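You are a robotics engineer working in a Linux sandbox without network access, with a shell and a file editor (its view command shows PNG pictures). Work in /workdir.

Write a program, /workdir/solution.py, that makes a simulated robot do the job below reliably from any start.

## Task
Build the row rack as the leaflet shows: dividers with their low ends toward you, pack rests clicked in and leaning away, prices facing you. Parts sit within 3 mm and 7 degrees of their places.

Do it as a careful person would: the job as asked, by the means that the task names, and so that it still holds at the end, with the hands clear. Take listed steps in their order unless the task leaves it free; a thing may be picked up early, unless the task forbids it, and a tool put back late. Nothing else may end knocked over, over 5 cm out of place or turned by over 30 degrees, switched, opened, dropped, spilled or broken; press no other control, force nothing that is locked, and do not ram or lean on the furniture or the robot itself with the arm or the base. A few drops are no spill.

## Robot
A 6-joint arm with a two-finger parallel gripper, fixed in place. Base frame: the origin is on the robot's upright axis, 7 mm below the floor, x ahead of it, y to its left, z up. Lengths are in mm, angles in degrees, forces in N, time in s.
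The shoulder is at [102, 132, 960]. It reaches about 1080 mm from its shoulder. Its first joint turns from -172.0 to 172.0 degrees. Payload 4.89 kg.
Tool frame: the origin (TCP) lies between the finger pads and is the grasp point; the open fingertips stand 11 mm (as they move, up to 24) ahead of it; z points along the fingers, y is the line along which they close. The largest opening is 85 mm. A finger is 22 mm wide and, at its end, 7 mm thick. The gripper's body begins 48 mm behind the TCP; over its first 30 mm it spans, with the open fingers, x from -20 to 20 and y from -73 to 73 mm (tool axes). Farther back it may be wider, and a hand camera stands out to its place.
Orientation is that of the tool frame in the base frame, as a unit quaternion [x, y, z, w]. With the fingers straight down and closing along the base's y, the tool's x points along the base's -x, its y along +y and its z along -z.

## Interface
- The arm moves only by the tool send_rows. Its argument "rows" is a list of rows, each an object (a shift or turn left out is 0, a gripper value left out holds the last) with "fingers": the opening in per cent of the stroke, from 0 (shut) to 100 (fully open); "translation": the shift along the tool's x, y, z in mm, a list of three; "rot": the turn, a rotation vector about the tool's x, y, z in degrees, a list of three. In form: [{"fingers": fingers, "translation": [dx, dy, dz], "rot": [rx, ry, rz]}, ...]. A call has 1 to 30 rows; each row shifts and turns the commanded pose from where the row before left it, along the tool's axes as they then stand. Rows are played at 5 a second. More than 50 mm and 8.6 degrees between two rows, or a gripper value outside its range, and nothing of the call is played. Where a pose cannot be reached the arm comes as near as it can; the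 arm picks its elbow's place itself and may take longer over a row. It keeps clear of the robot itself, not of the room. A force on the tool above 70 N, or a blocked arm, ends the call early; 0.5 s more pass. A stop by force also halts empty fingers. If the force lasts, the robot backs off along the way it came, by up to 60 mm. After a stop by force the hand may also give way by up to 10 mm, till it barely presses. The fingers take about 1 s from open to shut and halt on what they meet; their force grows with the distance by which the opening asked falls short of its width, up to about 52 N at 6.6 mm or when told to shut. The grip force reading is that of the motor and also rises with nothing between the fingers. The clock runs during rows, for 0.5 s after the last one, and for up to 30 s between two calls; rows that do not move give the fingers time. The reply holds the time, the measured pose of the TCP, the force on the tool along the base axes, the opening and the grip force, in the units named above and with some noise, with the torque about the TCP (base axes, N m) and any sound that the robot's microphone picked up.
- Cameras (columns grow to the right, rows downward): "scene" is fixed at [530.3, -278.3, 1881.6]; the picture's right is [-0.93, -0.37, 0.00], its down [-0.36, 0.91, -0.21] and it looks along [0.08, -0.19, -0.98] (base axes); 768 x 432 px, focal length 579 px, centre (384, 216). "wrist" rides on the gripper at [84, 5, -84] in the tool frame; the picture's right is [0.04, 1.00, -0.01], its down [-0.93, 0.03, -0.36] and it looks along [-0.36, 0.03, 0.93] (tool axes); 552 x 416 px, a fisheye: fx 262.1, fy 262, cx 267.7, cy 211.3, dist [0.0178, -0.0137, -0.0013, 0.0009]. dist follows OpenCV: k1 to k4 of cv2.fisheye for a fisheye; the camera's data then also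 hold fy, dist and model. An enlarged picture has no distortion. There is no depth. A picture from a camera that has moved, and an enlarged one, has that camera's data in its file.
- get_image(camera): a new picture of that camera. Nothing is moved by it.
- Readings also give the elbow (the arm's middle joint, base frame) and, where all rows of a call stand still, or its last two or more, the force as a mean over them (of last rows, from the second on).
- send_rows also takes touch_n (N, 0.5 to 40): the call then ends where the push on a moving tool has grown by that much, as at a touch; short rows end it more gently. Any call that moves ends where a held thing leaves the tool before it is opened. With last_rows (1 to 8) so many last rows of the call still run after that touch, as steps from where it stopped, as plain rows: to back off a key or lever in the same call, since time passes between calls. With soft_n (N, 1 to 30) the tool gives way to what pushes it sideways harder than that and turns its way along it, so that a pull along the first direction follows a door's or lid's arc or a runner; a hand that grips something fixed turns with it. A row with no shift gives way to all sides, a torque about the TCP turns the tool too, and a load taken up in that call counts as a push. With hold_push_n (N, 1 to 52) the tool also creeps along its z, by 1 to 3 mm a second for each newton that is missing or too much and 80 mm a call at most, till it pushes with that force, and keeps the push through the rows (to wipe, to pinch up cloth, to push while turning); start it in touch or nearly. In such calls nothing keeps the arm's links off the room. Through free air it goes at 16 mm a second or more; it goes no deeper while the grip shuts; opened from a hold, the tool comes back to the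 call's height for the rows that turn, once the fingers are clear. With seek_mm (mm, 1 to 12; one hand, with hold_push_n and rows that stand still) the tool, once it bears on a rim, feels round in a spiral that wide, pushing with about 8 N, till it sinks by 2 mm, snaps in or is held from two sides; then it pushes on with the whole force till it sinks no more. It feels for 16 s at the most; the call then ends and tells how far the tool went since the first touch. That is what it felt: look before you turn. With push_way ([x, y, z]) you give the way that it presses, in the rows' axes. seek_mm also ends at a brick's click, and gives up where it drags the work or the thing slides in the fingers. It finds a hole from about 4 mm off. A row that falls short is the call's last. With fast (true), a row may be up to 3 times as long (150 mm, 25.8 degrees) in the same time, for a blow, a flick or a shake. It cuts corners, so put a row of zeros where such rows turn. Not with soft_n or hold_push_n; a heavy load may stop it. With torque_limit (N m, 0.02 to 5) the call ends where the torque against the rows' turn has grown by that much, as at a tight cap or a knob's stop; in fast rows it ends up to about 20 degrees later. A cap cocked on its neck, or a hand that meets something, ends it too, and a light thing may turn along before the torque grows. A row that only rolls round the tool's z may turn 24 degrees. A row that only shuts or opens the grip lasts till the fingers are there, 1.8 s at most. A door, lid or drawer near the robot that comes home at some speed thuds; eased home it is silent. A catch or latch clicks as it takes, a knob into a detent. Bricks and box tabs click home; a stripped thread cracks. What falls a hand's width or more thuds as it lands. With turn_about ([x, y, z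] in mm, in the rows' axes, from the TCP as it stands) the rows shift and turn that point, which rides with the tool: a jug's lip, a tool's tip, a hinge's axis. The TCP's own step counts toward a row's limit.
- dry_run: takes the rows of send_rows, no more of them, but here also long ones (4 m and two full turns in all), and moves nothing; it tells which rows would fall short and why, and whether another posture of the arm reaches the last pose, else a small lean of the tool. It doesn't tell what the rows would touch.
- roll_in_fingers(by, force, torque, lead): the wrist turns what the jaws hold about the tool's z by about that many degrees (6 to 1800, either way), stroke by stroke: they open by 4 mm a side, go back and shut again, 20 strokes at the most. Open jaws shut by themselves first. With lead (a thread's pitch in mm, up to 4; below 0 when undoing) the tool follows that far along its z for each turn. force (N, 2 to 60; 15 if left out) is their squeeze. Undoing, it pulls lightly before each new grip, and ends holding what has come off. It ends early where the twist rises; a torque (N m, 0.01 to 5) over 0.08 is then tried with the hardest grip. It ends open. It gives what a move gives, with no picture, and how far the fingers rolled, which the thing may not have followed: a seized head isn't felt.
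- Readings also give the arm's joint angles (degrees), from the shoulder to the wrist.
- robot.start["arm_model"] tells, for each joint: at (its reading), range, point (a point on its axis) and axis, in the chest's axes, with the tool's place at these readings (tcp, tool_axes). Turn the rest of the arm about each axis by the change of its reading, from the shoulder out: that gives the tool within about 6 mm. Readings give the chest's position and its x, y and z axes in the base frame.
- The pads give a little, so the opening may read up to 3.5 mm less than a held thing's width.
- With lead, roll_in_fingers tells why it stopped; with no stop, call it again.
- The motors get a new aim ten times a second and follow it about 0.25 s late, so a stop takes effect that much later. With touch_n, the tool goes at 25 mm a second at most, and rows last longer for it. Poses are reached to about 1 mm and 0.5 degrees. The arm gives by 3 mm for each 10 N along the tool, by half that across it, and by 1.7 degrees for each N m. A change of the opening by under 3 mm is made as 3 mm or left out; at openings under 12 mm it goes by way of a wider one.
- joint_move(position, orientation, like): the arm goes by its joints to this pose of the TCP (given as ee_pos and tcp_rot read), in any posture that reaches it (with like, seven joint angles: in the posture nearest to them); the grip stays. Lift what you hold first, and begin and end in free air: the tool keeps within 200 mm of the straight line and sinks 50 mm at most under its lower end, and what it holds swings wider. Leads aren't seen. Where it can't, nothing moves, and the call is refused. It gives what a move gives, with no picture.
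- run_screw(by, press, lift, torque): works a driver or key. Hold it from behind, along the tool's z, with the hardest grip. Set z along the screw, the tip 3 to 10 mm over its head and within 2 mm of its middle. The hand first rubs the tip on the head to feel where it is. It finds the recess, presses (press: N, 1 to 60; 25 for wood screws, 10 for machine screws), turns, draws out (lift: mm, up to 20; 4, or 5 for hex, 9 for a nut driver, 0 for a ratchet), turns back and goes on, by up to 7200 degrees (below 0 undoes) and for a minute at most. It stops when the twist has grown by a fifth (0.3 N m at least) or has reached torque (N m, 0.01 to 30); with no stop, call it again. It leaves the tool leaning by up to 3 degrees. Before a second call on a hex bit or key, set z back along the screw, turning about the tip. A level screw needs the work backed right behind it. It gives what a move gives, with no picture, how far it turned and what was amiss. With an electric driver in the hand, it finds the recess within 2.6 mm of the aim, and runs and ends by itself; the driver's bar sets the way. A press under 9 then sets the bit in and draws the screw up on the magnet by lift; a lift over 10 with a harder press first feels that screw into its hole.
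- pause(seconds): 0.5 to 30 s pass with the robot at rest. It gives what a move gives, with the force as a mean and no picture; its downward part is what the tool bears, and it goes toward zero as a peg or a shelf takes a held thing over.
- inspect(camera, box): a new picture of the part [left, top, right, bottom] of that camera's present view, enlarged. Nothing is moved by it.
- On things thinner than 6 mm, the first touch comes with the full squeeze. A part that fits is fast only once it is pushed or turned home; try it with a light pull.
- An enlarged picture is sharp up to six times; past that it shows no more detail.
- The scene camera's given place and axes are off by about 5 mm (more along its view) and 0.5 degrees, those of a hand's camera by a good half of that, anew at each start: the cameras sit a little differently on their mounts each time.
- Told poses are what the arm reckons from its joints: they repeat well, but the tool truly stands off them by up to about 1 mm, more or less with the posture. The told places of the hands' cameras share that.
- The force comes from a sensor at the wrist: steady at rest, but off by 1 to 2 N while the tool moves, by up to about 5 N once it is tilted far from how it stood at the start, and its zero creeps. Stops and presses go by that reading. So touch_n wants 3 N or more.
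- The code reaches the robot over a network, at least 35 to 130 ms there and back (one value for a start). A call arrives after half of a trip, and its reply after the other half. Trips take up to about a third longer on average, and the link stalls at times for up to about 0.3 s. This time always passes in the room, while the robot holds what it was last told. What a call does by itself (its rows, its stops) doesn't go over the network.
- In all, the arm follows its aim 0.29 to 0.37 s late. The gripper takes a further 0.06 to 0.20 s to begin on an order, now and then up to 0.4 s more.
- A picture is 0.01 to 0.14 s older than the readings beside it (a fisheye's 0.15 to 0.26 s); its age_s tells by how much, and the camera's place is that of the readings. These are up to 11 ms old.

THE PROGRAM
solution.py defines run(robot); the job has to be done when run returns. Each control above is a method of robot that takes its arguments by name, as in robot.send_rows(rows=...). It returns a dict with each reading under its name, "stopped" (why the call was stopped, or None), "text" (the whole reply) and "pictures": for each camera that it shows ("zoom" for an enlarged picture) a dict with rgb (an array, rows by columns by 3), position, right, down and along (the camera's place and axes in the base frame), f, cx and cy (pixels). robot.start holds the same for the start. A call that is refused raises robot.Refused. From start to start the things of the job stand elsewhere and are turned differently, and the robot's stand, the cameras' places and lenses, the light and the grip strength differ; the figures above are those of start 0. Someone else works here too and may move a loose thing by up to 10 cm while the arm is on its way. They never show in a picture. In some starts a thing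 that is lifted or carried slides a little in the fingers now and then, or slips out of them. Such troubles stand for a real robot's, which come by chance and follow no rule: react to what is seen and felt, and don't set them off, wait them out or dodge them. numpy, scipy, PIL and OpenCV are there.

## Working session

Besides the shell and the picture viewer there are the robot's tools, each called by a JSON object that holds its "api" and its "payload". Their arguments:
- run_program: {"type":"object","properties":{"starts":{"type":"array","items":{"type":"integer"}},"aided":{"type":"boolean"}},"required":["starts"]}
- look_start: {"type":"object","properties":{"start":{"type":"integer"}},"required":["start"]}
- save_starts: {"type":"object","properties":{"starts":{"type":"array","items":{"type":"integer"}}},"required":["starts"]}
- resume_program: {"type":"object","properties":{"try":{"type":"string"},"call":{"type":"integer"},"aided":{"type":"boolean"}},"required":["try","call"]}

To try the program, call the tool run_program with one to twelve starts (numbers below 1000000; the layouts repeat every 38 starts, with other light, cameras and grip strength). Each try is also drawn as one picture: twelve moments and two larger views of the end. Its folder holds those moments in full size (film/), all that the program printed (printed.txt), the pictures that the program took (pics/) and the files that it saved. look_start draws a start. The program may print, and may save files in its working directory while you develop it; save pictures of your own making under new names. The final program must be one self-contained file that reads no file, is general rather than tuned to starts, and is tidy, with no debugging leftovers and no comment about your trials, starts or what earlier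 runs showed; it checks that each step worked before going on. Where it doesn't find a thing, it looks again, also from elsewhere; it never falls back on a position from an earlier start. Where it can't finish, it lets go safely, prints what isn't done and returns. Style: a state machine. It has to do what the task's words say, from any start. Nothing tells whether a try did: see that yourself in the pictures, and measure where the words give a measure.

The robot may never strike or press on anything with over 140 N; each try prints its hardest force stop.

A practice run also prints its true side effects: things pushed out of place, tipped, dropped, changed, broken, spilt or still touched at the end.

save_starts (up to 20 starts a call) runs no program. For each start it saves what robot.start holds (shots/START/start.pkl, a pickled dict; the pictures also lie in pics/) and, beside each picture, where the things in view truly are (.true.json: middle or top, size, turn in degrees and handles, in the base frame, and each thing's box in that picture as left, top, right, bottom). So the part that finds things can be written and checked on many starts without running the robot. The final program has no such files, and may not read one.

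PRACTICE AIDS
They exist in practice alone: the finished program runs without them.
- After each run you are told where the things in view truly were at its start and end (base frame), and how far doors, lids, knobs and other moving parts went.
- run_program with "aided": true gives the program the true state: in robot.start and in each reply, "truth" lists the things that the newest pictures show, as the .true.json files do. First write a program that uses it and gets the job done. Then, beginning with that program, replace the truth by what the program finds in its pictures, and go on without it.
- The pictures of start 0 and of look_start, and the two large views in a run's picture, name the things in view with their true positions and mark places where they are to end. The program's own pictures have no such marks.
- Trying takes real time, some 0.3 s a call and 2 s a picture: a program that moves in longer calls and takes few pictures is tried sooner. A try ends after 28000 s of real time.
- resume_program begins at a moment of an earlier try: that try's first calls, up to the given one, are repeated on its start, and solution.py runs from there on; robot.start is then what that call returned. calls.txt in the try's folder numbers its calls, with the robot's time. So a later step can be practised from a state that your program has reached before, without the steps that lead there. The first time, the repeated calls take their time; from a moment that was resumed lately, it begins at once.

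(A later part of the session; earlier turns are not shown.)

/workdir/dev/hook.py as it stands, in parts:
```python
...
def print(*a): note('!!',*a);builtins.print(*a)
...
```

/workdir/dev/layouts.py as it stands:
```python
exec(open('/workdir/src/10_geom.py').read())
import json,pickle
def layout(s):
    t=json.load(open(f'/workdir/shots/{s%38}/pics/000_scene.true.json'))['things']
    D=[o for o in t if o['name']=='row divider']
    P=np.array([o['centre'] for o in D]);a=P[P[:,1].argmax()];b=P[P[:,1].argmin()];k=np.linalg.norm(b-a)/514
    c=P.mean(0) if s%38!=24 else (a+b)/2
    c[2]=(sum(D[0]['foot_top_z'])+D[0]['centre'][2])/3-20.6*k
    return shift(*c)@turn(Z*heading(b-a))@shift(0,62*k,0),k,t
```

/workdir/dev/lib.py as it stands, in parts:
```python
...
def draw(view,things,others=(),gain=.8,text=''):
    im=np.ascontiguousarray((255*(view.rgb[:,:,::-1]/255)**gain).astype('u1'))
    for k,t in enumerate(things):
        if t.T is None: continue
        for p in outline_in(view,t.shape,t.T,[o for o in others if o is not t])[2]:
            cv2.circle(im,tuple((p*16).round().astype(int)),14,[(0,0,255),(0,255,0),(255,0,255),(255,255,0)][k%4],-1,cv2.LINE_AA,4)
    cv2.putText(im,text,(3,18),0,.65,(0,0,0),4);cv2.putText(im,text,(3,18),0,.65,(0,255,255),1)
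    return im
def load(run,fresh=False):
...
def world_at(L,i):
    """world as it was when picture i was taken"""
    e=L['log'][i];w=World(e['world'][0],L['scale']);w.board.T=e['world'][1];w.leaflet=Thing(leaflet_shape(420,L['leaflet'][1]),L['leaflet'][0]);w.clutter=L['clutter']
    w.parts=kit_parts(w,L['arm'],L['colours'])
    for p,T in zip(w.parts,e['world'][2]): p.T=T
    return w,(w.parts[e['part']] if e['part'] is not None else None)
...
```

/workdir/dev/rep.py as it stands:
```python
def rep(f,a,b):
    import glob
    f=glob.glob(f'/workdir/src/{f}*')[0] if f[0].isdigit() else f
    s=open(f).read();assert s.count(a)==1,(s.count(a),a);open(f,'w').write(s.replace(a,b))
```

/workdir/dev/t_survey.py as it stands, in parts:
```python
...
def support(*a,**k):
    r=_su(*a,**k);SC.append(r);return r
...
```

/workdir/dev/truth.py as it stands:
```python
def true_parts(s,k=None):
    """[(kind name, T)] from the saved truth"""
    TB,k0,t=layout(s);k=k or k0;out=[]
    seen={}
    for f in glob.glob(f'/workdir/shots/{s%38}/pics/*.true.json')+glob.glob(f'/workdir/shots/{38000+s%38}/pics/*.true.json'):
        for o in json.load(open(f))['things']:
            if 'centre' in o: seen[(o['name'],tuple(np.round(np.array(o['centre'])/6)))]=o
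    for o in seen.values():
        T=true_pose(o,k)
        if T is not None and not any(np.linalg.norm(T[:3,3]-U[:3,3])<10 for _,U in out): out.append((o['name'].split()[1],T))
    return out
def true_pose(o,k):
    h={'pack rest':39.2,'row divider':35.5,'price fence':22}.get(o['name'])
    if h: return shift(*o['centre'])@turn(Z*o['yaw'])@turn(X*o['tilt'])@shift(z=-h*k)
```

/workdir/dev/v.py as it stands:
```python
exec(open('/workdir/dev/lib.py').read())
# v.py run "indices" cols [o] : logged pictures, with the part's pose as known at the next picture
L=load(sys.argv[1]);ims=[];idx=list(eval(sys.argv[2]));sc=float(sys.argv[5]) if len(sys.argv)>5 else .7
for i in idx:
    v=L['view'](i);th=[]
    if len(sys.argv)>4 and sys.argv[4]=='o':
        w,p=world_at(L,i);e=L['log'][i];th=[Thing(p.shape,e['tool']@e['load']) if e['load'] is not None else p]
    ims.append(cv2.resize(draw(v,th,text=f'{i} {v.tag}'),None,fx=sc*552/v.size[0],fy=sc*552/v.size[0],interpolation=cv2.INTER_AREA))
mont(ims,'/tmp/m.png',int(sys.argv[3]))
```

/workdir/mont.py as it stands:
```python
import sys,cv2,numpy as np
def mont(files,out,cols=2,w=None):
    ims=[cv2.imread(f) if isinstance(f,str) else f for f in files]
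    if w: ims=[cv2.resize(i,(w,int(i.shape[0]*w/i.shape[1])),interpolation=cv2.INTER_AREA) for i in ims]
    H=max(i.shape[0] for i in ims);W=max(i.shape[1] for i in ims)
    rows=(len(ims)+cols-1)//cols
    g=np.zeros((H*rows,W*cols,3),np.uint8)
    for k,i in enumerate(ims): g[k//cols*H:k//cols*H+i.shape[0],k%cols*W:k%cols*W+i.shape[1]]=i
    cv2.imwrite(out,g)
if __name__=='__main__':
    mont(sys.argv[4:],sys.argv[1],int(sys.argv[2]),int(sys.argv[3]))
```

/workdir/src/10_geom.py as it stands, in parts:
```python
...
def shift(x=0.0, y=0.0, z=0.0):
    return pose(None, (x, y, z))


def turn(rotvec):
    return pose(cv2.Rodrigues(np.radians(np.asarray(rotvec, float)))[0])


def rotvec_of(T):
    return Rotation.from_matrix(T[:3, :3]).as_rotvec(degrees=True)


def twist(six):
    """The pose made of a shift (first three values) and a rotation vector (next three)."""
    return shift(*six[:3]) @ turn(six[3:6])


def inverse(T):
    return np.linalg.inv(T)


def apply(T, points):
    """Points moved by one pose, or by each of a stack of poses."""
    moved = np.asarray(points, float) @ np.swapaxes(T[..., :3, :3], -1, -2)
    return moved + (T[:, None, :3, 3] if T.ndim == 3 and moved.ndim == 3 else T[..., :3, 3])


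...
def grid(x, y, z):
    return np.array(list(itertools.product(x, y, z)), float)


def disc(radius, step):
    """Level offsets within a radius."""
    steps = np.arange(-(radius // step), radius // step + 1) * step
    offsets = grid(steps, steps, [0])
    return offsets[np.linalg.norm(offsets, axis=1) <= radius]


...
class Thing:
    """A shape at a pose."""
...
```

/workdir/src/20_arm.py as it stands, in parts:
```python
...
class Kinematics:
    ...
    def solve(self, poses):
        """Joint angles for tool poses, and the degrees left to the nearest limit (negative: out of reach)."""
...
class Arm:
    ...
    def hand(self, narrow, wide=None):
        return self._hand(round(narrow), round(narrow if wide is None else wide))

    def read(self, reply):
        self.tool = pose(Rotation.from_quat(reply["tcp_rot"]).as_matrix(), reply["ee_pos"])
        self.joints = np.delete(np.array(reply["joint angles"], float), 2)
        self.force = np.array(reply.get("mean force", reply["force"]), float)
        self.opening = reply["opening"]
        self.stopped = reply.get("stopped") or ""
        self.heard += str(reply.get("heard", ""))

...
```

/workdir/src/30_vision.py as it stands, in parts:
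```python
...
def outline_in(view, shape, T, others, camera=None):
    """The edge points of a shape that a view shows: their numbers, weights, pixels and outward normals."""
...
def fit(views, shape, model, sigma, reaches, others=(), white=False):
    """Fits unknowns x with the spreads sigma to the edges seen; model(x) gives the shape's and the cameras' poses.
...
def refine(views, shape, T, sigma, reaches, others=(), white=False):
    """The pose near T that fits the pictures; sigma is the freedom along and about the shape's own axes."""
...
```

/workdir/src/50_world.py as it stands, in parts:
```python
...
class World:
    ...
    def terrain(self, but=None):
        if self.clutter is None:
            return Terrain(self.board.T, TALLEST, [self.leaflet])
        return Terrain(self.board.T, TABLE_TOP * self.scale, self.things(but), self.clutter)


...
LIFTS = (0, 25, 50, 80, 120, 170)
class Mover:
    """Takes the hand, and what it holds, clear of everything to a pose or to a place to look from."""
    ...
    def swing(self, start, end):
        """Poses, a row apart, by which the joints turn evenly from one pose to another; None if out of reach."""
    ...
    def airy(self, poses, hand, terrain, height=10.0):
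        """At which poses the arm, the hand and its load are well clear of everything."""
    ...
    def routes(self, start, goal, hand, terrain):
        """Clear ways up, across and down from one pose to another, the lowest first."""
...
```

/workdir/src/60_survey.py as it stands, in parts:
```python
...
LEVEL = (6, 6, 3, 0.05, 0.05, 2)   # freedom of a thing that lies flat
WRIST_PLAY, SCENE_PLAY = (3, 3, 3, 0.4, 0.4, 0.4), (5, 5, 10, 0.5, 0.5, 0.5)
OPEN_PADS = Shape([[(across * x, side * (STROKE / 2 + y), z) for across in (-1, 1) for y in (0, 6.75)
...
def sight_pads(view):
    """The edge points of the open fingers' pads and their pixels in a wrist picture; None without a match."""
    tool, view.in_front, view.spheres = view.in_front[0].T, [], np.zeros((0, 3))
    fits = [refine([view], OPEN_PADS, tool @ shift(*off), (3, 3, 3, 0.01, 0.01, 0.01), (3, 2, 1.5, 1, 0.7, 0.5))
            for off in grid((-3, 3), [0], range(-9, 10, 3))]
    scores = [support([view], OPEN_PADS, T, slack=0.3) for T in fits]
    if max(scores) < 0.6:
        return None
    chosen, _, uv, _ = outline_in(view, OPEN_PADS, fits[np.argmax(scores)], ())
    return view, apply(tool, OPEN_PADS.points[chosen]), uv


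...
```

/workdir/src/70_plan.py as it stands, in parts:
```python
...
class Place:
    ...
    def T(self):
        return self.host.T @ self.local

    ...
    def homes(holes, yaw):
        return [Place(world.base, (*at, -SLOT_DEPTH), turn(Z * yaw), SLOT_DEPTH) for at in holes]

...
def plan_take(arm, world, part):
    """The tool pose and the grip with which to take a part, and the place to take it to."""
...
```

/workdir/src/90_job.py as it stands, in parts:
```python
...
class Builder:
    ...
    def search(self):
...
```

```bash
cd /workdir && cat > /tmp/e.py <<'E'
exec(open('dev/rep.py').read())
rep('60','if max(scores) < 0.6:\n        return None\n    chosen, _, uv, _ = outline_in(view, OPEN','if max(scores) < 0.68:\n        return None\n    chosen, _, uv, _ = outline_in(view, OPEN')
rep('60','(3, 3, 3, 0.4, 0.4, 0.4), (5','(3, 3, 5, 0.4, 0.4, 0.4), (5')
rep('60','grid((-3, 3), [0], range(-9, 10, 3))','grid((-4, 0, 4), [0], range(-9, 10, 3))')
E
python /tmp/e.py; for d in runs/026* runs/028*; do echo == $d; grep -E 'load .*, |lower|!!|took' $d/trace.txt | grep -v 'no way to take' | cut -c1-110 | awk '/took/{t=$0;next} /lower True/{if(f){print;f=0};t="";next} {if(t)print t; t=""; f=1; print}' | head -60; done
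```

```text
== runs/026_start38000
1062.1 !! The rack is built.
== runs/026_start38001
 890.5 !! The rack is built.
== runs/026_start38003
 130.1 !! TAKE: the fingers did not close on the part
 155.2 !! TAKE: the fingers did not close on the part
 191.5   lower True [ 0.9  0.7  0.5 -0.3  0.2 -0. ]
 210.5 !! TAKE: the arm fell short of its aim
 226.1 !! TAKE: the arm fell short of its aim
 241.5 !! TAKE: the arm fell short of its aim
 257.0 !! TAKE: the arm fell short of its aim
 272.6 !! TAKE: the arm fell short of its aim
 288.0 !! TAKE: the arm fell short of its aim
 303.4 !! TAKE: the arm fell short of its aim
 318.8 !! TAKE: the arm fell short of its aim
 334.2 !! TAKE: the arm fell short of its aim
 349.6 !! TAKE: the arm fell short of its aim
 365.1 !! TAKE: the arm fell short of its aim
 380.6 !! TAKE: the arm fell short of its aim
 396.1 !! TAKE: the arm fell short of its aim
 411.6 !! TAKE: the arm fell short of its aim
 427.0 !! TAKE: the arm fell short of its aim
 442.5 !! TAKE: the arm fell short of its aim
 457.9 !! TAKE: the arm fell short of its aim
 489.4 !! TAKE: the part slipped out of the fingers
 571.4   lower True [ 0.3  0.3 -1.1  0.  -0.1 -0. ]
 598.8   took [ 0.4  0.  -0.5  0.  -0.2  0. ]
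 612.7   load 0.80 [123, 124] in tool [-0.4  0.2 -0.2 -0.1 -0.4 -0.2]
 640.7   lower True [ 0.5  1.2  0.7 -1.   0.  -0.2]
 925.0   took [ 0.1  0.   0.1  0.  -0.2  0. ]
 933.1   lower False [ 0.5 -0.1 -3.7 -0.   0.  -0.1]
 935.3 !! PUT: the divider did not go in
 941.8   load 0.92 [164, 165] in tool [-0.5 -0.  -3.3  0.2  0.  -0.2]
 959.8   lower True [ 0.2 -0.1 -0.2  0.1  0.  -0.1]
1289.3 !! Not fitted: pack rest
== runs/026_start38005
 126.6   took [-0.7  0.   1.5  0.   0.1  0. ]
 140.4   load 0.81 [40, 41] in tool [-0.4 -0.   1.  -0.2 -0.4 -0.1]
 149.8   lower True [ 0.  -1.  -0.8  0.1 -0.1 -0.2]
 508.9   took [ 0.5  0.  -0.1  0.   0.   0. ]
 522.2   load 0.80 [94, 95] in tool [-0.8  0.4  1.1 -0.1  0.  -0.2]
 532.1   lower True [ 0.1 -0.3 -0.5 -0.1 -0.1  0. ]
1004.0 !! The rack is built.
== runs/026_start38006
 229.0 !! TAKE: the fingers did not close on the part
 269.3   lower True [-0.2  0.1 -0.4 -1.5  0.6  0. ]
 400.0   took [ 0.3  0.   0.4  0.  -0.2  0. ]
 414.7   load 0.87 [80, 81] in tool [ 3.7 -0.1  2.9 -0.   1.6  0.2]
 430.5   lower True [ 0.2 -3.2 -0.1 -1.8 -0.  -0. ]
 456.6   took [-0.6  0.   0.6  0.  -0.   0. ]
 471.0   load 0.73 [88, 89] in tool [-2.4  0.1  3.   0.  -0.2 -0.1]
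 483.8   lower True [ 0.   1.2  1.9 -0.3 -0.  -0.1]
 580.3   took [ 0.3  0.   0.2  0.  -0.2  0. ]
 582.3 !! PUT: the part slipped out of the fingers
 668.2   lower True [ 0.1  0.5  0.1 -0.  -0.4 -0.1]
1105.0 !! The rack is built.
== runs/026_start42
 921.3 !! The rack is built.
== runs/028_start38002
 182.6   took [0.  0.  0.8 0.  0.2 0. ]
 218.2   lower False [-1.8 -0.8  3.9  0.8  0.4  0.8]
 220.3 !! PUT: the pack rest did not go in
 226.5   load 0.91 [47, 48] in tool [-0.4  0.4  3.4  0.1  0.4  0. ]
 241.1   lower True [-0.   0.1  0.7 -0.1 -0.2  0.1]
 505.4   took [ 0.2 -0.  -0.2 -0.  -0.1 -0. ]
 507.2 !! PUT: the part slipped out of the fingers
 588.2   took [-0.7  0.   0.1  0.  -0.1  0. ]
 592.1 !! PUT: the part slipped out of the fingers
 708.5   lower True [-0.7  3.5  0.2 -2.1  0.1 -2. ]
1127.1 !! The rack is built.
== runs/028_start38008
== runs/028_start38009
 307.1   took [0.5 0.  1.1 0.  0.2 0. ]
 320.6   load 0.60 [67, 68] in tool [ 2.6 -0.4  4.2 -0.1 -0.2 -0.4]
 349.2   lower True [-1.2  3.3  2.   0.1  0.3 -0.1]
 394.8   took [-0.4  0.   0.5  0.   0.   0. ]
 408.6   load 0.78 [78, 79] in tool [ 4.  -0.1 -0.8  0.1  2.5 -0.1]
 434.3   lower True [-0.2  2.1  1.9 -0.3 -0.1  0.7]
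 460.2   took [ 0.   0.   0.9  0.  -0.1  0. ]
 472.6   load 0.77 [86, 87] in tool [ 0.6 -0.5  1.   0.2 -0.7 -0.1]
 491.3   lower False [ 0.2 -1.4  3.7  1.2 -0.  -0.1]
 493.4 !! PUT: the pack rest did not go in
 497.4   load 0.85 [88, 89] in tool [-2.3  0.1  3.2 -0.1 -3.5 -0.3]
 517.5   lower False [ 0.1 -1.4  4.   1.5 -0.4 -0.8]
 519.4 !! PUT: the pack rest did not go in
 523.9   load 0.75 [92, 93] in tool [1.3 0.  0.5 0.1 2.5 0.2]
 540.4   lower False [ 0.4 -1.6  3.9  1.4  0.5  0.3]
 542.4 !! PUT: the pack rest did not go in
 546.9   load 0.75 [96, 97] in tool [-0.4  0.1  3.4  0.1 -0.3  0.1]
 574.4   lower False [-0.3  0.9  3.5  1.  -1.8  0.8]
 576.3 !! PUT: the pack rest did not go in
 581.0   load 0.77 [100, 101] in tool [ 0.2 -0.1 -0.1 -0.1 -0.6 -0. ]
 592.5   lower True [ 0.5 -0.8  2.3  0.1 -0.2 -0.2]
 668.7   took [-0.3  0.   0.2  0.  -0.3  0. ]
 668.7 !! PUT: there is no clear way for the arm
 674.9   load 0.89 [117, 118] in tool [-2.6 -0.4 -0.8 -0.  -0.4 -0.3]
 714.3 !! PUT: the arm fell short of its aim
 720.4   load 0.89 [120, 121] in tool [ 1.4  0.2  5.9  0.  -5.3  0.5]
 760.1   lower False [-0.2  0.5  8.8  0.4  0.3  1.8]
 762.2 !! PUT: the divider did not go in
 768.3   load 0.83 [123, 124] in tool [-2.9  0.   0.1  0.3 -2.8  0.1]
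 808.4   lower False [ 0.2 -0.3  9.2  0.   0.2 -1.5]
 810.5 !! PUT: the divider did not go in
 816.2 !! RETHINK: the part slipped out of the fingers
 886.6 !! TAKE: the fingers did not close on the part
1012.9   took [-0.1  0.  -0.2  0.   0.2  0. ]
1012.9 !! PUT: there is no clear way for the arm
1018.9   load 0.83 [182, 183] in tool [ 2.8 -0.9 -1.4  0.6  0.4 -0.3]
1058.3   lower False [ 2.8  0.1 11.4 -0.  -0.2  0.3]
1060.4 !! PUT: the divider did not go in
1064.8   load 0.92 [185, 186] in tool [-5.3 -0.4  1.8  0.  -4.5 -0.2]
1075.2   lower True [-0.6 -0.   2.4 -0.   0.   0.2]
1374.4 !! Not fitted: divider
== runs/028_start38010
== runs/028_start38011
== runs/028_start38012
 628.6 !! TAKE: the fingers did not close on the part
 664.7   lower True [-0.  -0.2  0.6 -0.1  0.1 -0.2]
 936.7 !! The rack is built.
== runs/028_start38013
   4.2 !! SURVEY: the arm fell short of its aim
   5.2 !! SURVEY: the arm fell short of its aim
   6.1 !! SURVEY: the arm fell short of its aim
   6.1 !! Not fitted: any part
   7.1 !! FINISH: the arm fell short of its aim
== runs/028_start38014
 201.7   took [ 0.2  0.   0.5  0.  -0.   0. ]
 216.0   load 0.88 [52, 53] in tool [-0.5 -0.   0.2  0.1  0.2  0.2]
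 227.5   lower True [-0.3  0.4  1.   0.1 -0.1 -0.1]
 558.4   took [ 0.4 -0.  -0.7 -0.   0.   0. ]
 570.8   load 0.86 [100, 101] in tool [ 0.2 -0.5 -0.1  2.2  0.3  0.7]
 580.0   lower True [ 0.1  0.6  1.4 -0.2 -0.1 -0.1]
 950.7 !! The rack is built.
== runs/028_start38015
 125.5   took [0.8 0.  4.7 0.  0.  0. ]
 171.9   lower False [ 1.7  0.9  9.2 -0.3 -0.5 -0.6]
 173.8 !! PUT: the pack rest did not go in
 177.7   load 0.42 [41, 42] in tool [-14.1  -0.9   7.2   0.1 -11.1  -0. ]
 187.1   load 0.58 [45, 46] in tool [ 4.9 -1.3 -4.8  0.4  6.1 -0.1]
 224.7   lower False [ 0.   0.   9.7 -0.3  0.2  1.9]
 226.8 !! PUT: the pack rest did not go in
 231.1   load 0.56 [47, 48] in tool [-10.    1.4   2.7   0.4  -8.    0.4]
 269.8   lower False [-0.3  0.8  8.9 -0.3 -0.1  0.2]
 271.9 !! PUT: the pack rest did not go in
 276.2   load 0.52 [51, 52] in tool [-14.9   1.1   1.1  -0.4 -16.4   0.3]
 286.7   load 0.75 [55, 56] in tool [-1.1  0.6  3.3 -0.4  4.6  0. ]
 320.6   lower True [ 1.8 -2.7  0.9 -0.3 -0.7  2.6]
1616.3   took [-0.6  0.   0.1  0.  -0.1  0. ]
1630.8   lower False [ 0.2  2.1  3.6 -1.3 -0.4  0. ]
1632.9 !! PUT: the divider did not go in
1637.4   load 0.89 [238, 239] in tool [-0.3  0.3  7.6 -0.2 -0.1 -0. ]
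1648.1   lower False [ 0.4  0.9 -4.2  0.1 -0.3  0.2]
1650.2 !! PUT: the divider did not go in
1654.9   load 0.92 [241, 242] in tool [-0.   0.2 -0.1  0.   0.1  0.1]
1665.9   lower False [ 0.6  0.2 -4.2 -0.1 -0.3 -0.1]
1667.8 !! PUT: the divider did not go in
1672.5   load 0.90 [244, 245] in tool [ 0.  -0.   0.1 -0.2 -0.  -0.1]
1701.1   lower False [ 0.5 -3.6 10.6 -0.  -0.2 -0.9]
1703.0 !! PUT: the divider did not go in
1707.5   load 0.93 [247, 248] in tool [-2.1  0.  -2.8  0.1 -0.1 -0.1]
1736.8   lower True [-1.2 -3.6 -0.1 -0.1 -0.1  0.5]
1763.7   took [-0.1  0.   0.9  0.  -0.2  0. ]
1773.0   lower False [-0.4  0.1 12.9  0.  -0.   0.2]
1774.9 !! PUT: the divider did not go in
1779.2   load 0.84 [255, 256] in tool [ 4.  -0.1  3.7  0.1  0.1  0.1]
1817.5   lower True [-5.5 -3.  -1.5 -0.7  2.1  0.5]
2474.2 !! Not fitted: pack rest, pack rest, divider
== runs/028_start38018
 821.2 !! The rack is built.
== runs/028_start38019
== runs/028_start38021
 308.3   took [ 0.6  0.  -0.   0.   0.2  0. ]
 313.7 !! PUT: the part slipped out of the fingers
 401.6   lower True [-0.2 -0.2 -0.8  0.3  0.   0. ]
 482.3 !! TAKE: the pack rest is no longer where it was
 580.8   lower True [ 0.6 -0.3 -0.   0.  -0.2 -0. ]
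 611.6   took [-0.6  0.   0.2  0.  -0.   0. ]
 623.4   load 0.91 [110, 111] in tool [-0.2  0.2  2.4 -0.1 -1.   0.1]
 625.3 !! PUT: the part slipped out of the fingers
 704.4 !! TAKE: the fingers did not close on the part
 745.5   lower True [ 2.7 -1.9 -1.2 -0.3 -0.3 -0.5]
1220.7 !! The rack is built.
```

```bash
cd /workdir && cat > dev/t_load.py <<'E'
exec(open('/workdir/dev/lib.py').read())
def measure2(views,tool,load,part,play):
    closing = np.abs(load.T[1, :3]);shape=load.shape
    poses = [tool @ turn(Y * angle) @ load.T for angle in range(-15, 16, 3)]
    offsets = disc(24, 1.5) @ tool[:3, [0, 2, 1]].T
    sig=(*(3 - 2.5 * closing), *(0.5 + 2.5 * closing))
    guesses = [tool @ load.T, *(T for _, T in search(views[:1], shape, part.likeness, poses, offsets, 1.5, keep=4))]
    fits = [refine(views[:1], shape, T, sig, (3, 2, 1.5, 1, 0.7)) for T in guesses]
    T0=max(fits,key=lambda T:support(views[:1], shape, T, slack=0.5))
    cams=[v.camera for v in views]
    def model(x): return T0@shift(*shape.middle)@twist(x)@shift(*-shape.middle),[shift(*x[6:])@cams[0],cams[1]]
    x=fit(views,shape,model,(*sig,play,play,play),(3,2,1.5,1,.7));T,c=model(x)
    return inverse(tool)@T0,inverse(tool)@T,x[6:],support(views[1:],shape,T,slack=.5)
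ims=[]
for d in sorted(glob.glob('runs/02[68]*/log.pkl')):
  if '38015' in d: continue
  L=load(d[5:-8]);first=None
  for i,e in enumerate(L['log']):
    if e['load'] is None: first=None;continue
    if first is None: first=e['load'];n=0
    if np.linalg.norm(e['picture']['position']-e['tool'][:3,3])<200: continue
    w,p=world_at(L,i);vs=[L['view'](i),L['view'](i+1)];n+=1
    a,b,x,s=measure2(vs,e['tool'],Thing(p.shape,first),p,1.5)
    f=lambda T:np.r_[(apply(T,p.shape.middle)-apply(first,p.shape.middle))[[0,2]],rotvec_of(T@inverse(first))[1]].round(1)
    print(d[9:-8],i,n,p.kind.name[0],'scene',f(a),'joint',f(b),(x@e['tool'][:3,:3]).round(1),'%.2f'%s)
    ims.append(cv2.resize(draw(vs[1],[Thing(p.shape,e['tool']@b)],gain=.55,text='%s %d'%(d[14:-8],i)),(330,330)))
mont(ims,'/tmp/m.png',6)
E
python dev/t_load.py
```

```text
start38003 123 1 p scene [ 0.   0.5 -0.5] joint [-0.7 -0.3 -0.6] [-0.8  0.  -0.7] 0.90
start38003 164 1 d scene [-0.4 -3.2 -0. ] joint [-0.3 -3.5 -0. ] [-0.1  0.5 -0.5] 0.86
start38005 40 1 p scene [-0.4  1.2 -0.5] joint [-1.1  0.7 -0.6] [-0.8 -0.3 -0.3] 0.84
start38005 94 1 p scene [-0.7  1.4 -0.7] joint [-1.4  0.4 -0.3] [-0.7 -0.  -0.7] 0.83
start38006 80 1 p scene [3.1 4.1 1.8] joint [3.8 2.8 2. ] [ 0.5  0.7 -0.8] 0.87
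start38006 88 1 p scene [-2.   3.2 -1.1] joint [-0.7  3.7 -1.2] [1.3 0.2 0.4] 0.86
start38002 47 1 p scene [-0.6  3.9  0.8] joint [-0.6  3.1  0.1] [-0.1 -0.2 -0.4] 0.89
start38009 67 1 p scene [2.2 4.  1.2] joint [0.4 4.  0.5] [-2.  -0.1  0.3] 0.88
start38009 78 1 p scene [2.8 0.4 2.4] joint [3.1 1.3 2.4] [0.4 0.7 0.5] 0.77
start38009 86 1 p scene [ 1.3  0.8 -0.8] joint [-0.3  3.  -1.6] [-1.6  1.1  1. ] 0.88
start38009 88 2 p scene [ 0.4  3.9 -2.1] joint [-0.6  6.2 -2.9] [-1.   1.2  1.1] 0.84
start38009 92 3 p scene [ 0.9  4.5 -2. ] joint [-0.4  6.5 -2.8] [-1.5  1.   1. ] 0.86
start38009 96 4 p scene [ 0.8  8.2 -2.3] joint [-0.6  9.8 -3.1] [-1.5  0.9  0.9] 0.86
start38009 100 5 p scene [ 1.   7.9 -1.9] joint [-0.5  9.6 -2.5] [-1.5  1.   0.9] 0.87
start38009 117 1 d scene [-2.3 -0.4 -0.4] joint [-1.9  0.9 -0.5] [ 0.5 -1.6  0.7] 0.88
start38009 120 2 d scene [ 2.4  4.6 -5.6] joint [ 0.5  4.7 -5.9] [-2.   0.3 -0.2] 0.83
start38009 123 3 d scene [ 1.5  5.1 -8.8] joint [-0.8  4.8 -8.9] [-2.3  0.6 -0.4] 0.85
start38009 182 1 d scene [ 2.5 -1.5  0.5] joint [ 0.5 -1.6  0.4] [-2.2  0.6 -0.6] 0.90
start38009 185 2 d scene [ 0.2  0.  -3.9] joint [-1.1 -0.  -4. ] [-1.3  0.1 -0.5] 0.89
start38014 52 1 p scene [-0.3  0.4 -0.5] joint [-0.2 -0.5 -0.2] [ 0.3 -0.1 -0.7] 0.88
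start38014 100 1 p scene [0.  0.5 0.3] joint [ 0.1 -0.4  0.2] [ 0.2 -0.6 -0.5] 0.81
start38021 110 1 p scene [ 0.2  1.9 -1. ] joint [ 0.9  0.1 -1. ] [ 0.2  0.9 -1.3] 0.89
```

View /tmp/m.png

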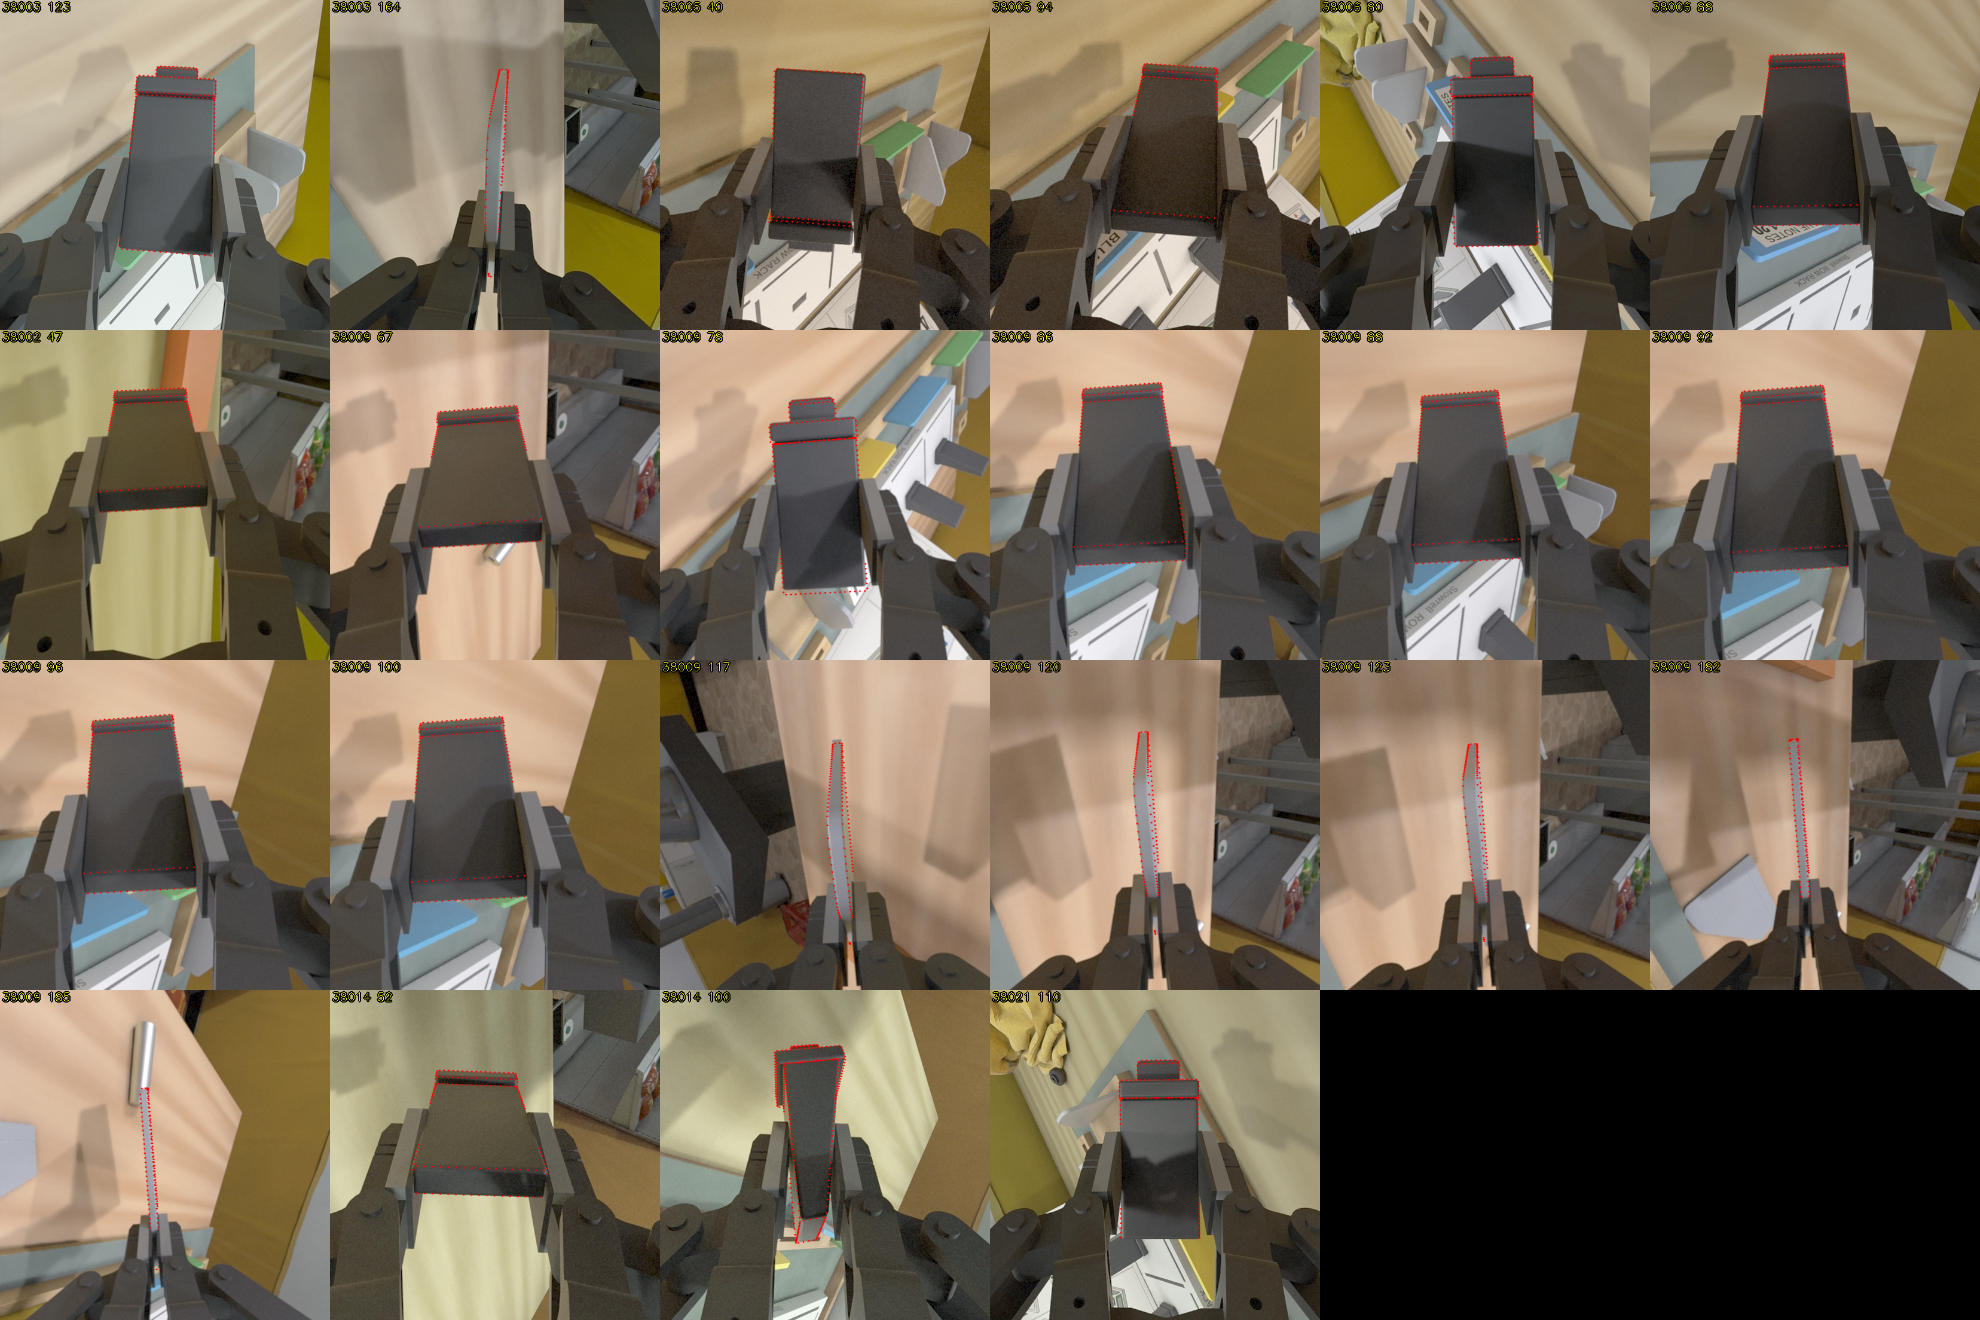

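```bash
cd /workdir && grep -B14 -A3 'no clear way' runs/028*38009/trace.txt | cut -c1-150 | head -42; for r in 028_start38012 028_start38021 026_start38006 028_start38009; do echo == $r; grep -B12 -A4 'did not close' runs/$r/trace.txt | cut -c1-150; done
```

```text
 647.0   host True [110, 112, 111] [0.94 0.94 0.52] [-0.1  0.2 -0.1  0.  -0.  -0.1]
 647.0   off place [-0.1  0.3 -0.2  0.4 -0.1  0.8]
 647.0 CHOOSE 2 real 736
 647.0 LOCATE 3 real 736
 658.2   match 0.97 [113, 114, 115] [-265.   -61.6  -13.9   -0.6    0.1  -90.1] vs guess [-1.   0.8  0.2  0.6 -0.1  0.3]
 658.2 JUDGE 3 real 745
 658.2 TAKE 3 real 745
 658.2   plan grip 46 w 4 cost 0 tilt 8 -> home [-52.   3. -10.] tilt 8 0.4s
 662.4   still True 116 0.95
 665.7      #446 13 {'touch_n': 6} [ 0.5 -0.3  0.2] F [-0.3 -0.4 -0. ] o 16.5  
 666.9      #447 1  [ 0.4 -0.3  0.2] F [-0.2 -0.3  0.1] o 3.9  
 668.7      #448 4 {'touch_n': 15} [ 0.1 -0.5 18.2] F [ 0.1  0.1 -0.2] o 3.9  
 668.7   took [-0.3  0.   0.2  0.  -0.3  0. ]
 668.7 PUT 3 real 753
 668.7 !! PUT: there is no clear way for the arm
 668.7 RETHINK 3 real 754
 674.9   load 0.89 [117, 118] in tool [-2.6 -0.4 -0.8 -0.  -0.4 -0.3]
 674.9 PUT 3 real 761
--
 990.3 TAKE 3 real 1092
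 990.3 !! TAKE: there is no way to take the divider home
 990.3 CHOOSE 3 real 1092
 990.3 LOCATE 4 real 1092
 999.9   match 0.91 [178, 179, 180] [-215.4  -61.7  -14.2   -0.4    0.2  -90.4] vs guess [-1.7  0.6  0.3 -0.   0.5 -0.3]
 999.9 JUDGE 4 real 1099
 999.9 TAKE 4 real 1099
 999.9   plan grip 165 w 4 cost 0 tilt 0 -> home [-52.   3. -10.] tilt 0 0.5s
1006.5   still True 181 0.75
1009.7      #685 12 {'touch_n': 6} [ 0.3  0.1 -0.2] F [-0.3  0.3  0.2] o 16.5  
1011.1      #686 1  [ 0.3  0.1 -0.2] F [-0.5  0.2  0.4] o 3.9  
1012.9      #687 4 {'touch_n': 15} [ 0.1 -0.  17.2] F [-0.4  0.2 -0.5] o 3.9  
1012.9   took [-0.1  0.  -0.2  0.   0.2  0. ]
1012.9 PUT 4 real 1107
1012.9 !! PUT: there is no clear way for the arm
1012.9 RETHINK 4 real 1107
1018.9   load 0.83 [182, 183] in tool [ 2.8 -0.9 -1.4  0.6  0.4 -0.3]
1018.9 PUT 4 real 1113
== 028_start38012
 560.0   match 0.46 [101, 104, 107] [104.5  36.   46.3 162.2  30.8 -55.7] vs guess [  57.5  -30.7   11.  -106.8   18.6  135. ]
 597.4   match 0.53 [110, 111, 112] [-216.8  -62.9  -13.6    0.3   -0.2  -89.6] vs guess [ 1.  -0.6  1.   0.3 -0.5  0.4]
 605.7   match 0.49 [113, 114, 115] [-102.3  -63.8   -1.5   -0.1 -119.4 -134.5] vs guess [ 1.6 -0.6 -0.8 -0.8 -0.1  0.2]
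 614.9   match 0.37 [116, 117, 118] [-160.5 -117.1   15.4  -12.7   26.4  -14.8] vs guess [ -5.1  13.1  10.5  -0.2  -1.4 -12.8]
 614.9 JUDGE 4 real 743
 614.9 TAKE 4 real 743
 614.9   plan grip 12 w 4 cost 0 tilt 20 -> home [ 52.   3. -10.] tilt 8 0.8s
 620.5   still True 119 0.52
 623.6      #445 12 {'touch_n': 6} [-1.1 -0.1  0.7] F [2.3 3.9 3. ] o 16.8  
 625.0      #446 1  [-5.8 -0.3  0.4] F [6.4 9.5 0.9] o 10.5  
 626.6      #447 1  [-5.6 -0.3  0.6] F [-0.7  0.2  0.5] o 22.8  
 628.6      #448 7  [-11.2  -1.4  38.1] F [-0.3  0.5  0.2] o 22.8  
 628.6 !! TAKE: the fingers did not close on the part
 628.6 CHOOSE 4 real 755
 628.6 LOCATE 4 real 755
 637.9   match 0.94 [120, 121, 122] [-216.4  -63.   -13.8    2.    -1.6  -90.1] vs guess [  6.9 -19.2   7.3 -16.   -1.7 -10.7]
 637.9 JUDGE 4 real 763
== 028_start38021
 646.3   match 0.77 [112, 115, 118] [ 214.5 -235.   -11.   -86.4   45.7   98.5] vs guess [ -4.5  -2.5   6.7   2.8  33.6 173.5]
 646.3   match 0.19 [112, 115, 118] [ 77.5 172.4  20.9 109.6  10.  114.1] vs guess [ -1.5 -16.3   3.4  -1.2  31.8 170.6]
 646.3   match 0.24 [112, 115, 118] [341.8  53.6  -5.8  15.2  96.1 -64.5] vs guess [  8.3   1.3  -1.2 -12.8 -14.3  85.3]
 684.6   match 0.87 [121, 122, 123] [ 214.8 -235.1  -11.3  -87.4   45.5   97.6] vs guess [ 0.2 -0.2 -0.3 -0.1  0.9 -0.7]
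 684.6 JUDGE 2 real 879
 684.6 TAKE 2 real 879
 684.6   plan grip 636 w 18 cost 40 tilt 10 -> stop [ 230. -150.  -15.] tilt 74 0.4s
 696.0   still True 124 0.89
 699.4      #430 12 {'touch_n': 6} [0.1 0.  0.2] F [ 0.6 -0.4 -0.7] o 30.4  
 700.9      #431 1  [ 0.1 -0.2 -0.6] F [ 0.4 -0.5 -0.6] o 20.0  
 702.3      #432 1  [ 0.1 -0.2 -0.6] F [ 0.5 -0.5 -0.7] o 32.4  
 704.4      #433 7  [-0.8 -0.5 39. ] F [ 0.2 -0.2 -0.7] o 32.4  
 704.4 !! TAKE: the fingers did not close on the part
 704.4 CHOOSE 2 real 891
 704.4 LOCATE 2 real 891
 712.3   match 0.89 [125, 126, 127] [ 216.1 -233.9  -10.2  -87.3   45.3   98.3] vs guess [-1.1 -1.7  0.4 -0.4 -0.4  0.3]
 712.3 JUDGE 2 real 899
== 026_start38006
 204.8   host True [47, 48, 49] [0.93 0.36 0.92] [-0.2  0.4 -0.   0.   0.   0.2]
 204.8   off place [-0.   0.4  0.  -0.2 -0.   0.3]
 204.8 CHOOSE 0 real 230
 204.8 LOCATE 1 real 230
 215.3   match 0.88 [50, 51, 52] [-329.3   23.5   -8.6   71.2   76.9   69.1] vs guess [ 0.8  3.1 -0.2  0.2 -0.3 -3.5]
 215.3 TAKE 1 real 238
 215.3   plan grip 300 w 32 cost 45 tilt 43 -> stop [ 226. -147.  -14.] tilt 53 1.2s
 220.7   still True 53 0.96
 223.9      #124 12 {'touch_n': 6} [ 0.4 -0.1 -0.1] F [-0.8  1.3 -1.5] o 44.8  
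 225.6      #125 1  [ 0.4 -0.1 -0. ] F [-0.9  1.3 -1.4] o 0.0  
 226.9      #126 1  [ 0.4 -0.1 -0. ] F [-0.9  1.3 -1.4] o 12.0  
 229.0      #127 7  [ 0.4 -0.  40.3] F [-0.5  1.1 -1.7] o 12.0  
 229.0 !! TAKE: the fingers did not close on the part
 229.0 CHOOSE 1 real 246
 229.0 LOCATE 1 real 246
 237.0   match 0.90 [54, 55, 56] [-329.6   23.5   -9.    71.3   76.8   69.1] vs guess [-0.  -0.4 -0.2 -0.  -0.1  0. ]
 237.0 TAKE 1 real 253
== 028_start38009
 835.5   match 0.15 [126, 129, 132] [ 14.8  52.8  16.3  85.9  32.6 -56.9] vs guess [ -4.3   0.4   2.7 -19.9   1.2   8.8]
 835.5   match 0.00 [126, 129, 132] [ 327.  -346.4   22.7 -110.7 -102.7  -49.7] vs guess [  25.3  -22.   -12.1   65.2  -77.9 -121.2]
 865.8   match 0.91 [135, 136, 137] [ 150.8 -281.9  -25.   -88.9   12.   -12.1] vs guess [-0.  -0.   0.6  0.6  0.3  0.2]
 865.8 JUDGE 3 real 992
 865.8 TAKE 3 real 992
 865.8   plan grip 205 w 73 cost 80 tilt 48 -> stop [-266.  -71.   34.] tilt 42 0.6s
 875.8   still True 138 0.96
 879.1      #551 14 {'touch_n': 6} [-0.5  0.  -2.9] F [-0.2  1.3  0.3] o 85.2 stopped in row 13: the force on the tool c 
 880.4      #552 3  [-0.6 -0.2  1.6] F [-0.4  1.4 -0.8] o 85.2  
 882.5      #553 1  [0.9 0.3 5.7] F [-2.4  2.6  6.4] o 0.0  
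 884.5      #554 1  [0.9 0.3 6. ] F [ 0.1  1.4 -0.4] o 12.0  
 886.6      #555 7  [-0.2 -0.2 41.9] F [-0.3  0.8 -1.5] o 12.0  
 886.6 !! TAKE: the fingers did not close on the part
 886.6 CHOOSE 3 real 1003
 886.6 LOCATE 3 real 1003
 894.8   match 0.85 [139, 140, 141] [ 150.4 -269.3  -24.6  -88.6  -10.    10.9] vs guess [ -3.8  -0.3  12.1   0.3 -28.7   0.9]
 894.8 JUDGE 3 real 1010
```

```bash
cd /workdir && grep -B3 -A22 'LOCATE 4' runs/028*38012/trace.txt | cut -c1-150 | head -30; python dev/v.py 028_start38012 "[98,99,100,110,111,112,119,120]" 4 o 0.8; cat > /tmp/a.py <<'E'
exec(open('/workdir/dev/lib.py').read())
L=load('028_start38009')
for i in (116,181):
    w,p=world_at(L,i);v=L['view'](i);arm=L['arm'];m=Mover(arm,L['eyes']);m.world=w
    tool,g,pl=plan_take(arm,w,p);pl=p.homes[1];print(g)
    m.load=Thing(p.shape,L['log'][i+1]['load']);start=shift(z=18)@p.T@inverse(m.load.T);p.T=None;goal=shift(z=35)@pl.T@inverse(m.load.T);t=w.terrain();h=arm.hand(4)
    for T in (start,goal):
        P=np.array([shift(z=l)@T for l in LIFTS]);print(m.airy(P,h,t),arm.kinematics.solve(P)[1],arm.kinematics.solve(P)[0][0])
    print(len(list(m.routes(start,goal,h,t))))
    path=m.swing(shift(z=80)@start,shift(z=80)@goal);print(arm.kinematics.solve(path)[1],m.airy(path,h,t))
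print(L['start']['arm_model']['range'])
E
python /tmp/a.py; sed -n 447,462p runs/028*38009/calls.txt | cut -c1-200
```

```text
 531.5   host True [97, 96, 95] [0.88 0.88 0.62] [0.5 0.  0.  0.  0.  0.1]
 531.5   off place [ 1.   1.  -0.2  4.  -0.4  0. ]
 531.5 CHOOSE 3 real 604
 531.5 LOCATE 4 real 604
 539.8   match 0.60 [98, 99, 100] [-197.5  -52.5  -14.6   15.4  -12.7  -78.6] vs guess [-10.7  19.5  -0.3  18.9   1.9  10.5]
 539.8 SEARCH 4 real 612
 560.0   match 0.23 [101, 104, 107] [-106.5   58.7    0.5    1.7  117.2 -132.1] vs guess [-3.2  1.3 -2.1  6.7 -1.6  3.2]
 560.0   match 0.26 [101, 104, 107] [-117.9   -4.2    5.5   -0.6  132.1  121.8] vs guess [ 0.8  3.5 -2.3  4.6 -3.9 -0.5]
 560.0   match 0.18 [101, 104, 107] [-99.8 -63.3  -0.6 -89.8  -0.9  -0.7] vs guess [ 4.6  2.7  2.9  0.3 -4.1 -1.1]
 560.0   match 0.27 [101, 104, 107] [-111.4  -63.1   -0.6    0.2  121.5  132.6] vs guess [-0.6 -2.7  0.3 -5.1 -4.1 -0.3]
 560.0   match 0.19 [101, 104, 107] [-116.9   -8.9    5.3   94.5   23.7   22.2] vs guess [-1.5  3.3 -0.8  6.7  4.9  0.5]
 560.0   match 0.26 [101, 104, 107] [-117.1  -63.3   -1.3  -86.2   -3.4   -1.9] vs guess [ 0.   3.3  0.2  4.  -4.9 -3.4]
 560.0   match 0.50 [101, 104, 107] [-100.7  -63.1   -0.9    0.2 -120.5 -133.7] vs guess [-3.7 -2.9  3.  -6.   4.1  0. ]
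 560.0   match 0.42 [101, 104, 107] [-118.    66.     0.7    0.8 -124.8  129.2] vs guess [-0.1  1.2  3.   1.9 -0.1 -0.5]
 560.0   match 0.83 [101, 104, 107] [-216.2  -61.9  -14.6    0.5    0.4  -90.1] vs guess [ -5.7   7.5 -29.5  -1.    0.3 178. ]
 560.0   match 0.47 [101, 104, 107] [-161.2 -131.9    6.    -9.2   28.9   -2.5] vs guess [  4.6   4.5  67.9  -1.4 133.   -6.8]
 560.0   match 0.46 [101, 104, 107] [104.5  36.   46.3 162.2  30.8 -55.7] vs guess [  57.5  -30.7   11.  -106.8   18.6  135. ]
 597.4   match 0.53 [110, 111, 112] [-216.8  -62.9  -13.6    0.3   -0.2  -89.6] vs guess [ 1.  -0.6  1.   0.3 -0.5  0.4]
 605.7   match 0.49 [113, 114, 115] [-102.3  -63.8   -1.5   -0.1 -119.4 -134.5] vs guess [ 1.6 -0.6 -0.8 -0.8 -0.1  0.2]
 614.9   match 0.37 [116, 117, 118] [-160.5 -117.1   15.4  -12.7   26.4  -14.8] vs guess [ -5.1  13.1  10.5  -0.2  -1.4 -12.8]
 614.9 JUDGE 4 real 743
 614.9 TAKE 4 real 743
 614.9   plan grip 12 w 4 cost 0 tilt 20 -> home [ 52.   3. -10.] tilt 8 0.8s
 620.5   still True 119 0.52
 623.6      #445 12 {'touch_n': 6} [-1.1 -0.1  0.7] F [2.3 3.9 3. ] o 16.8  
 625.0      #446 1  [-5.8 -0.3  0.4] F [6.4 9.5 0.9] o 10.5  
--
 628.6      #448 7  [-11.2  -1.4  38.1] F [-0.3  0.5  0.2] o 22.8  
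 628.6 !! TAKE: the fingers did not close on the part
 628.6 CHOOSE 4 real 755
46
[False  True  True  True False False] [ 11.52   9.04   5.64  -0.56 -14.   -14.  ] [-28.58  70.11  25.52 102.16  93.22  29.53]
[ True  True  True False False False] [  6.78   5.89   0.38 -14.   -14.   -14.  ] [ -44.25   67.74   23.68   83.69   88.06 -165.72]
0
447 666.9 s send_rows
448 668.7 s send_rows
449 669.0 s dry_run
450 674.9 s send_rows
451 674.9 s inspect
452 675.0 s inspect
453 675.6 s dry_run
454 682.2 s send_rows
455 686.7 s send_rows
456 686.8 s inspect
457 688.1 s send_rows
458 689.8 s send_rows
459 691.4 s send_rows
460 692.6 s send_rows
461 694.2 s send_rows
462 695.2 s send_rowsTraceback (most recent call last):
  File "/tmp/a.py", line 10, in <module>
    path=m.swing(shift(z=80)@start,shift(z=80)@goal);print(arm.kinematics.solve(path)[1],m.airy(path,h,t))
                                                           ~~~~~~~~~~~~~~~~~~~~^^^^^^
  File "/workdir/src/20_arm.py", line 53, in solve
    x, y, z, tcp = np.moveaxis(poses[:, :3], 2, 0)
                               ~~~~~^^^^^^^
TypeError: 'NoneType' object is not subscriptable
```

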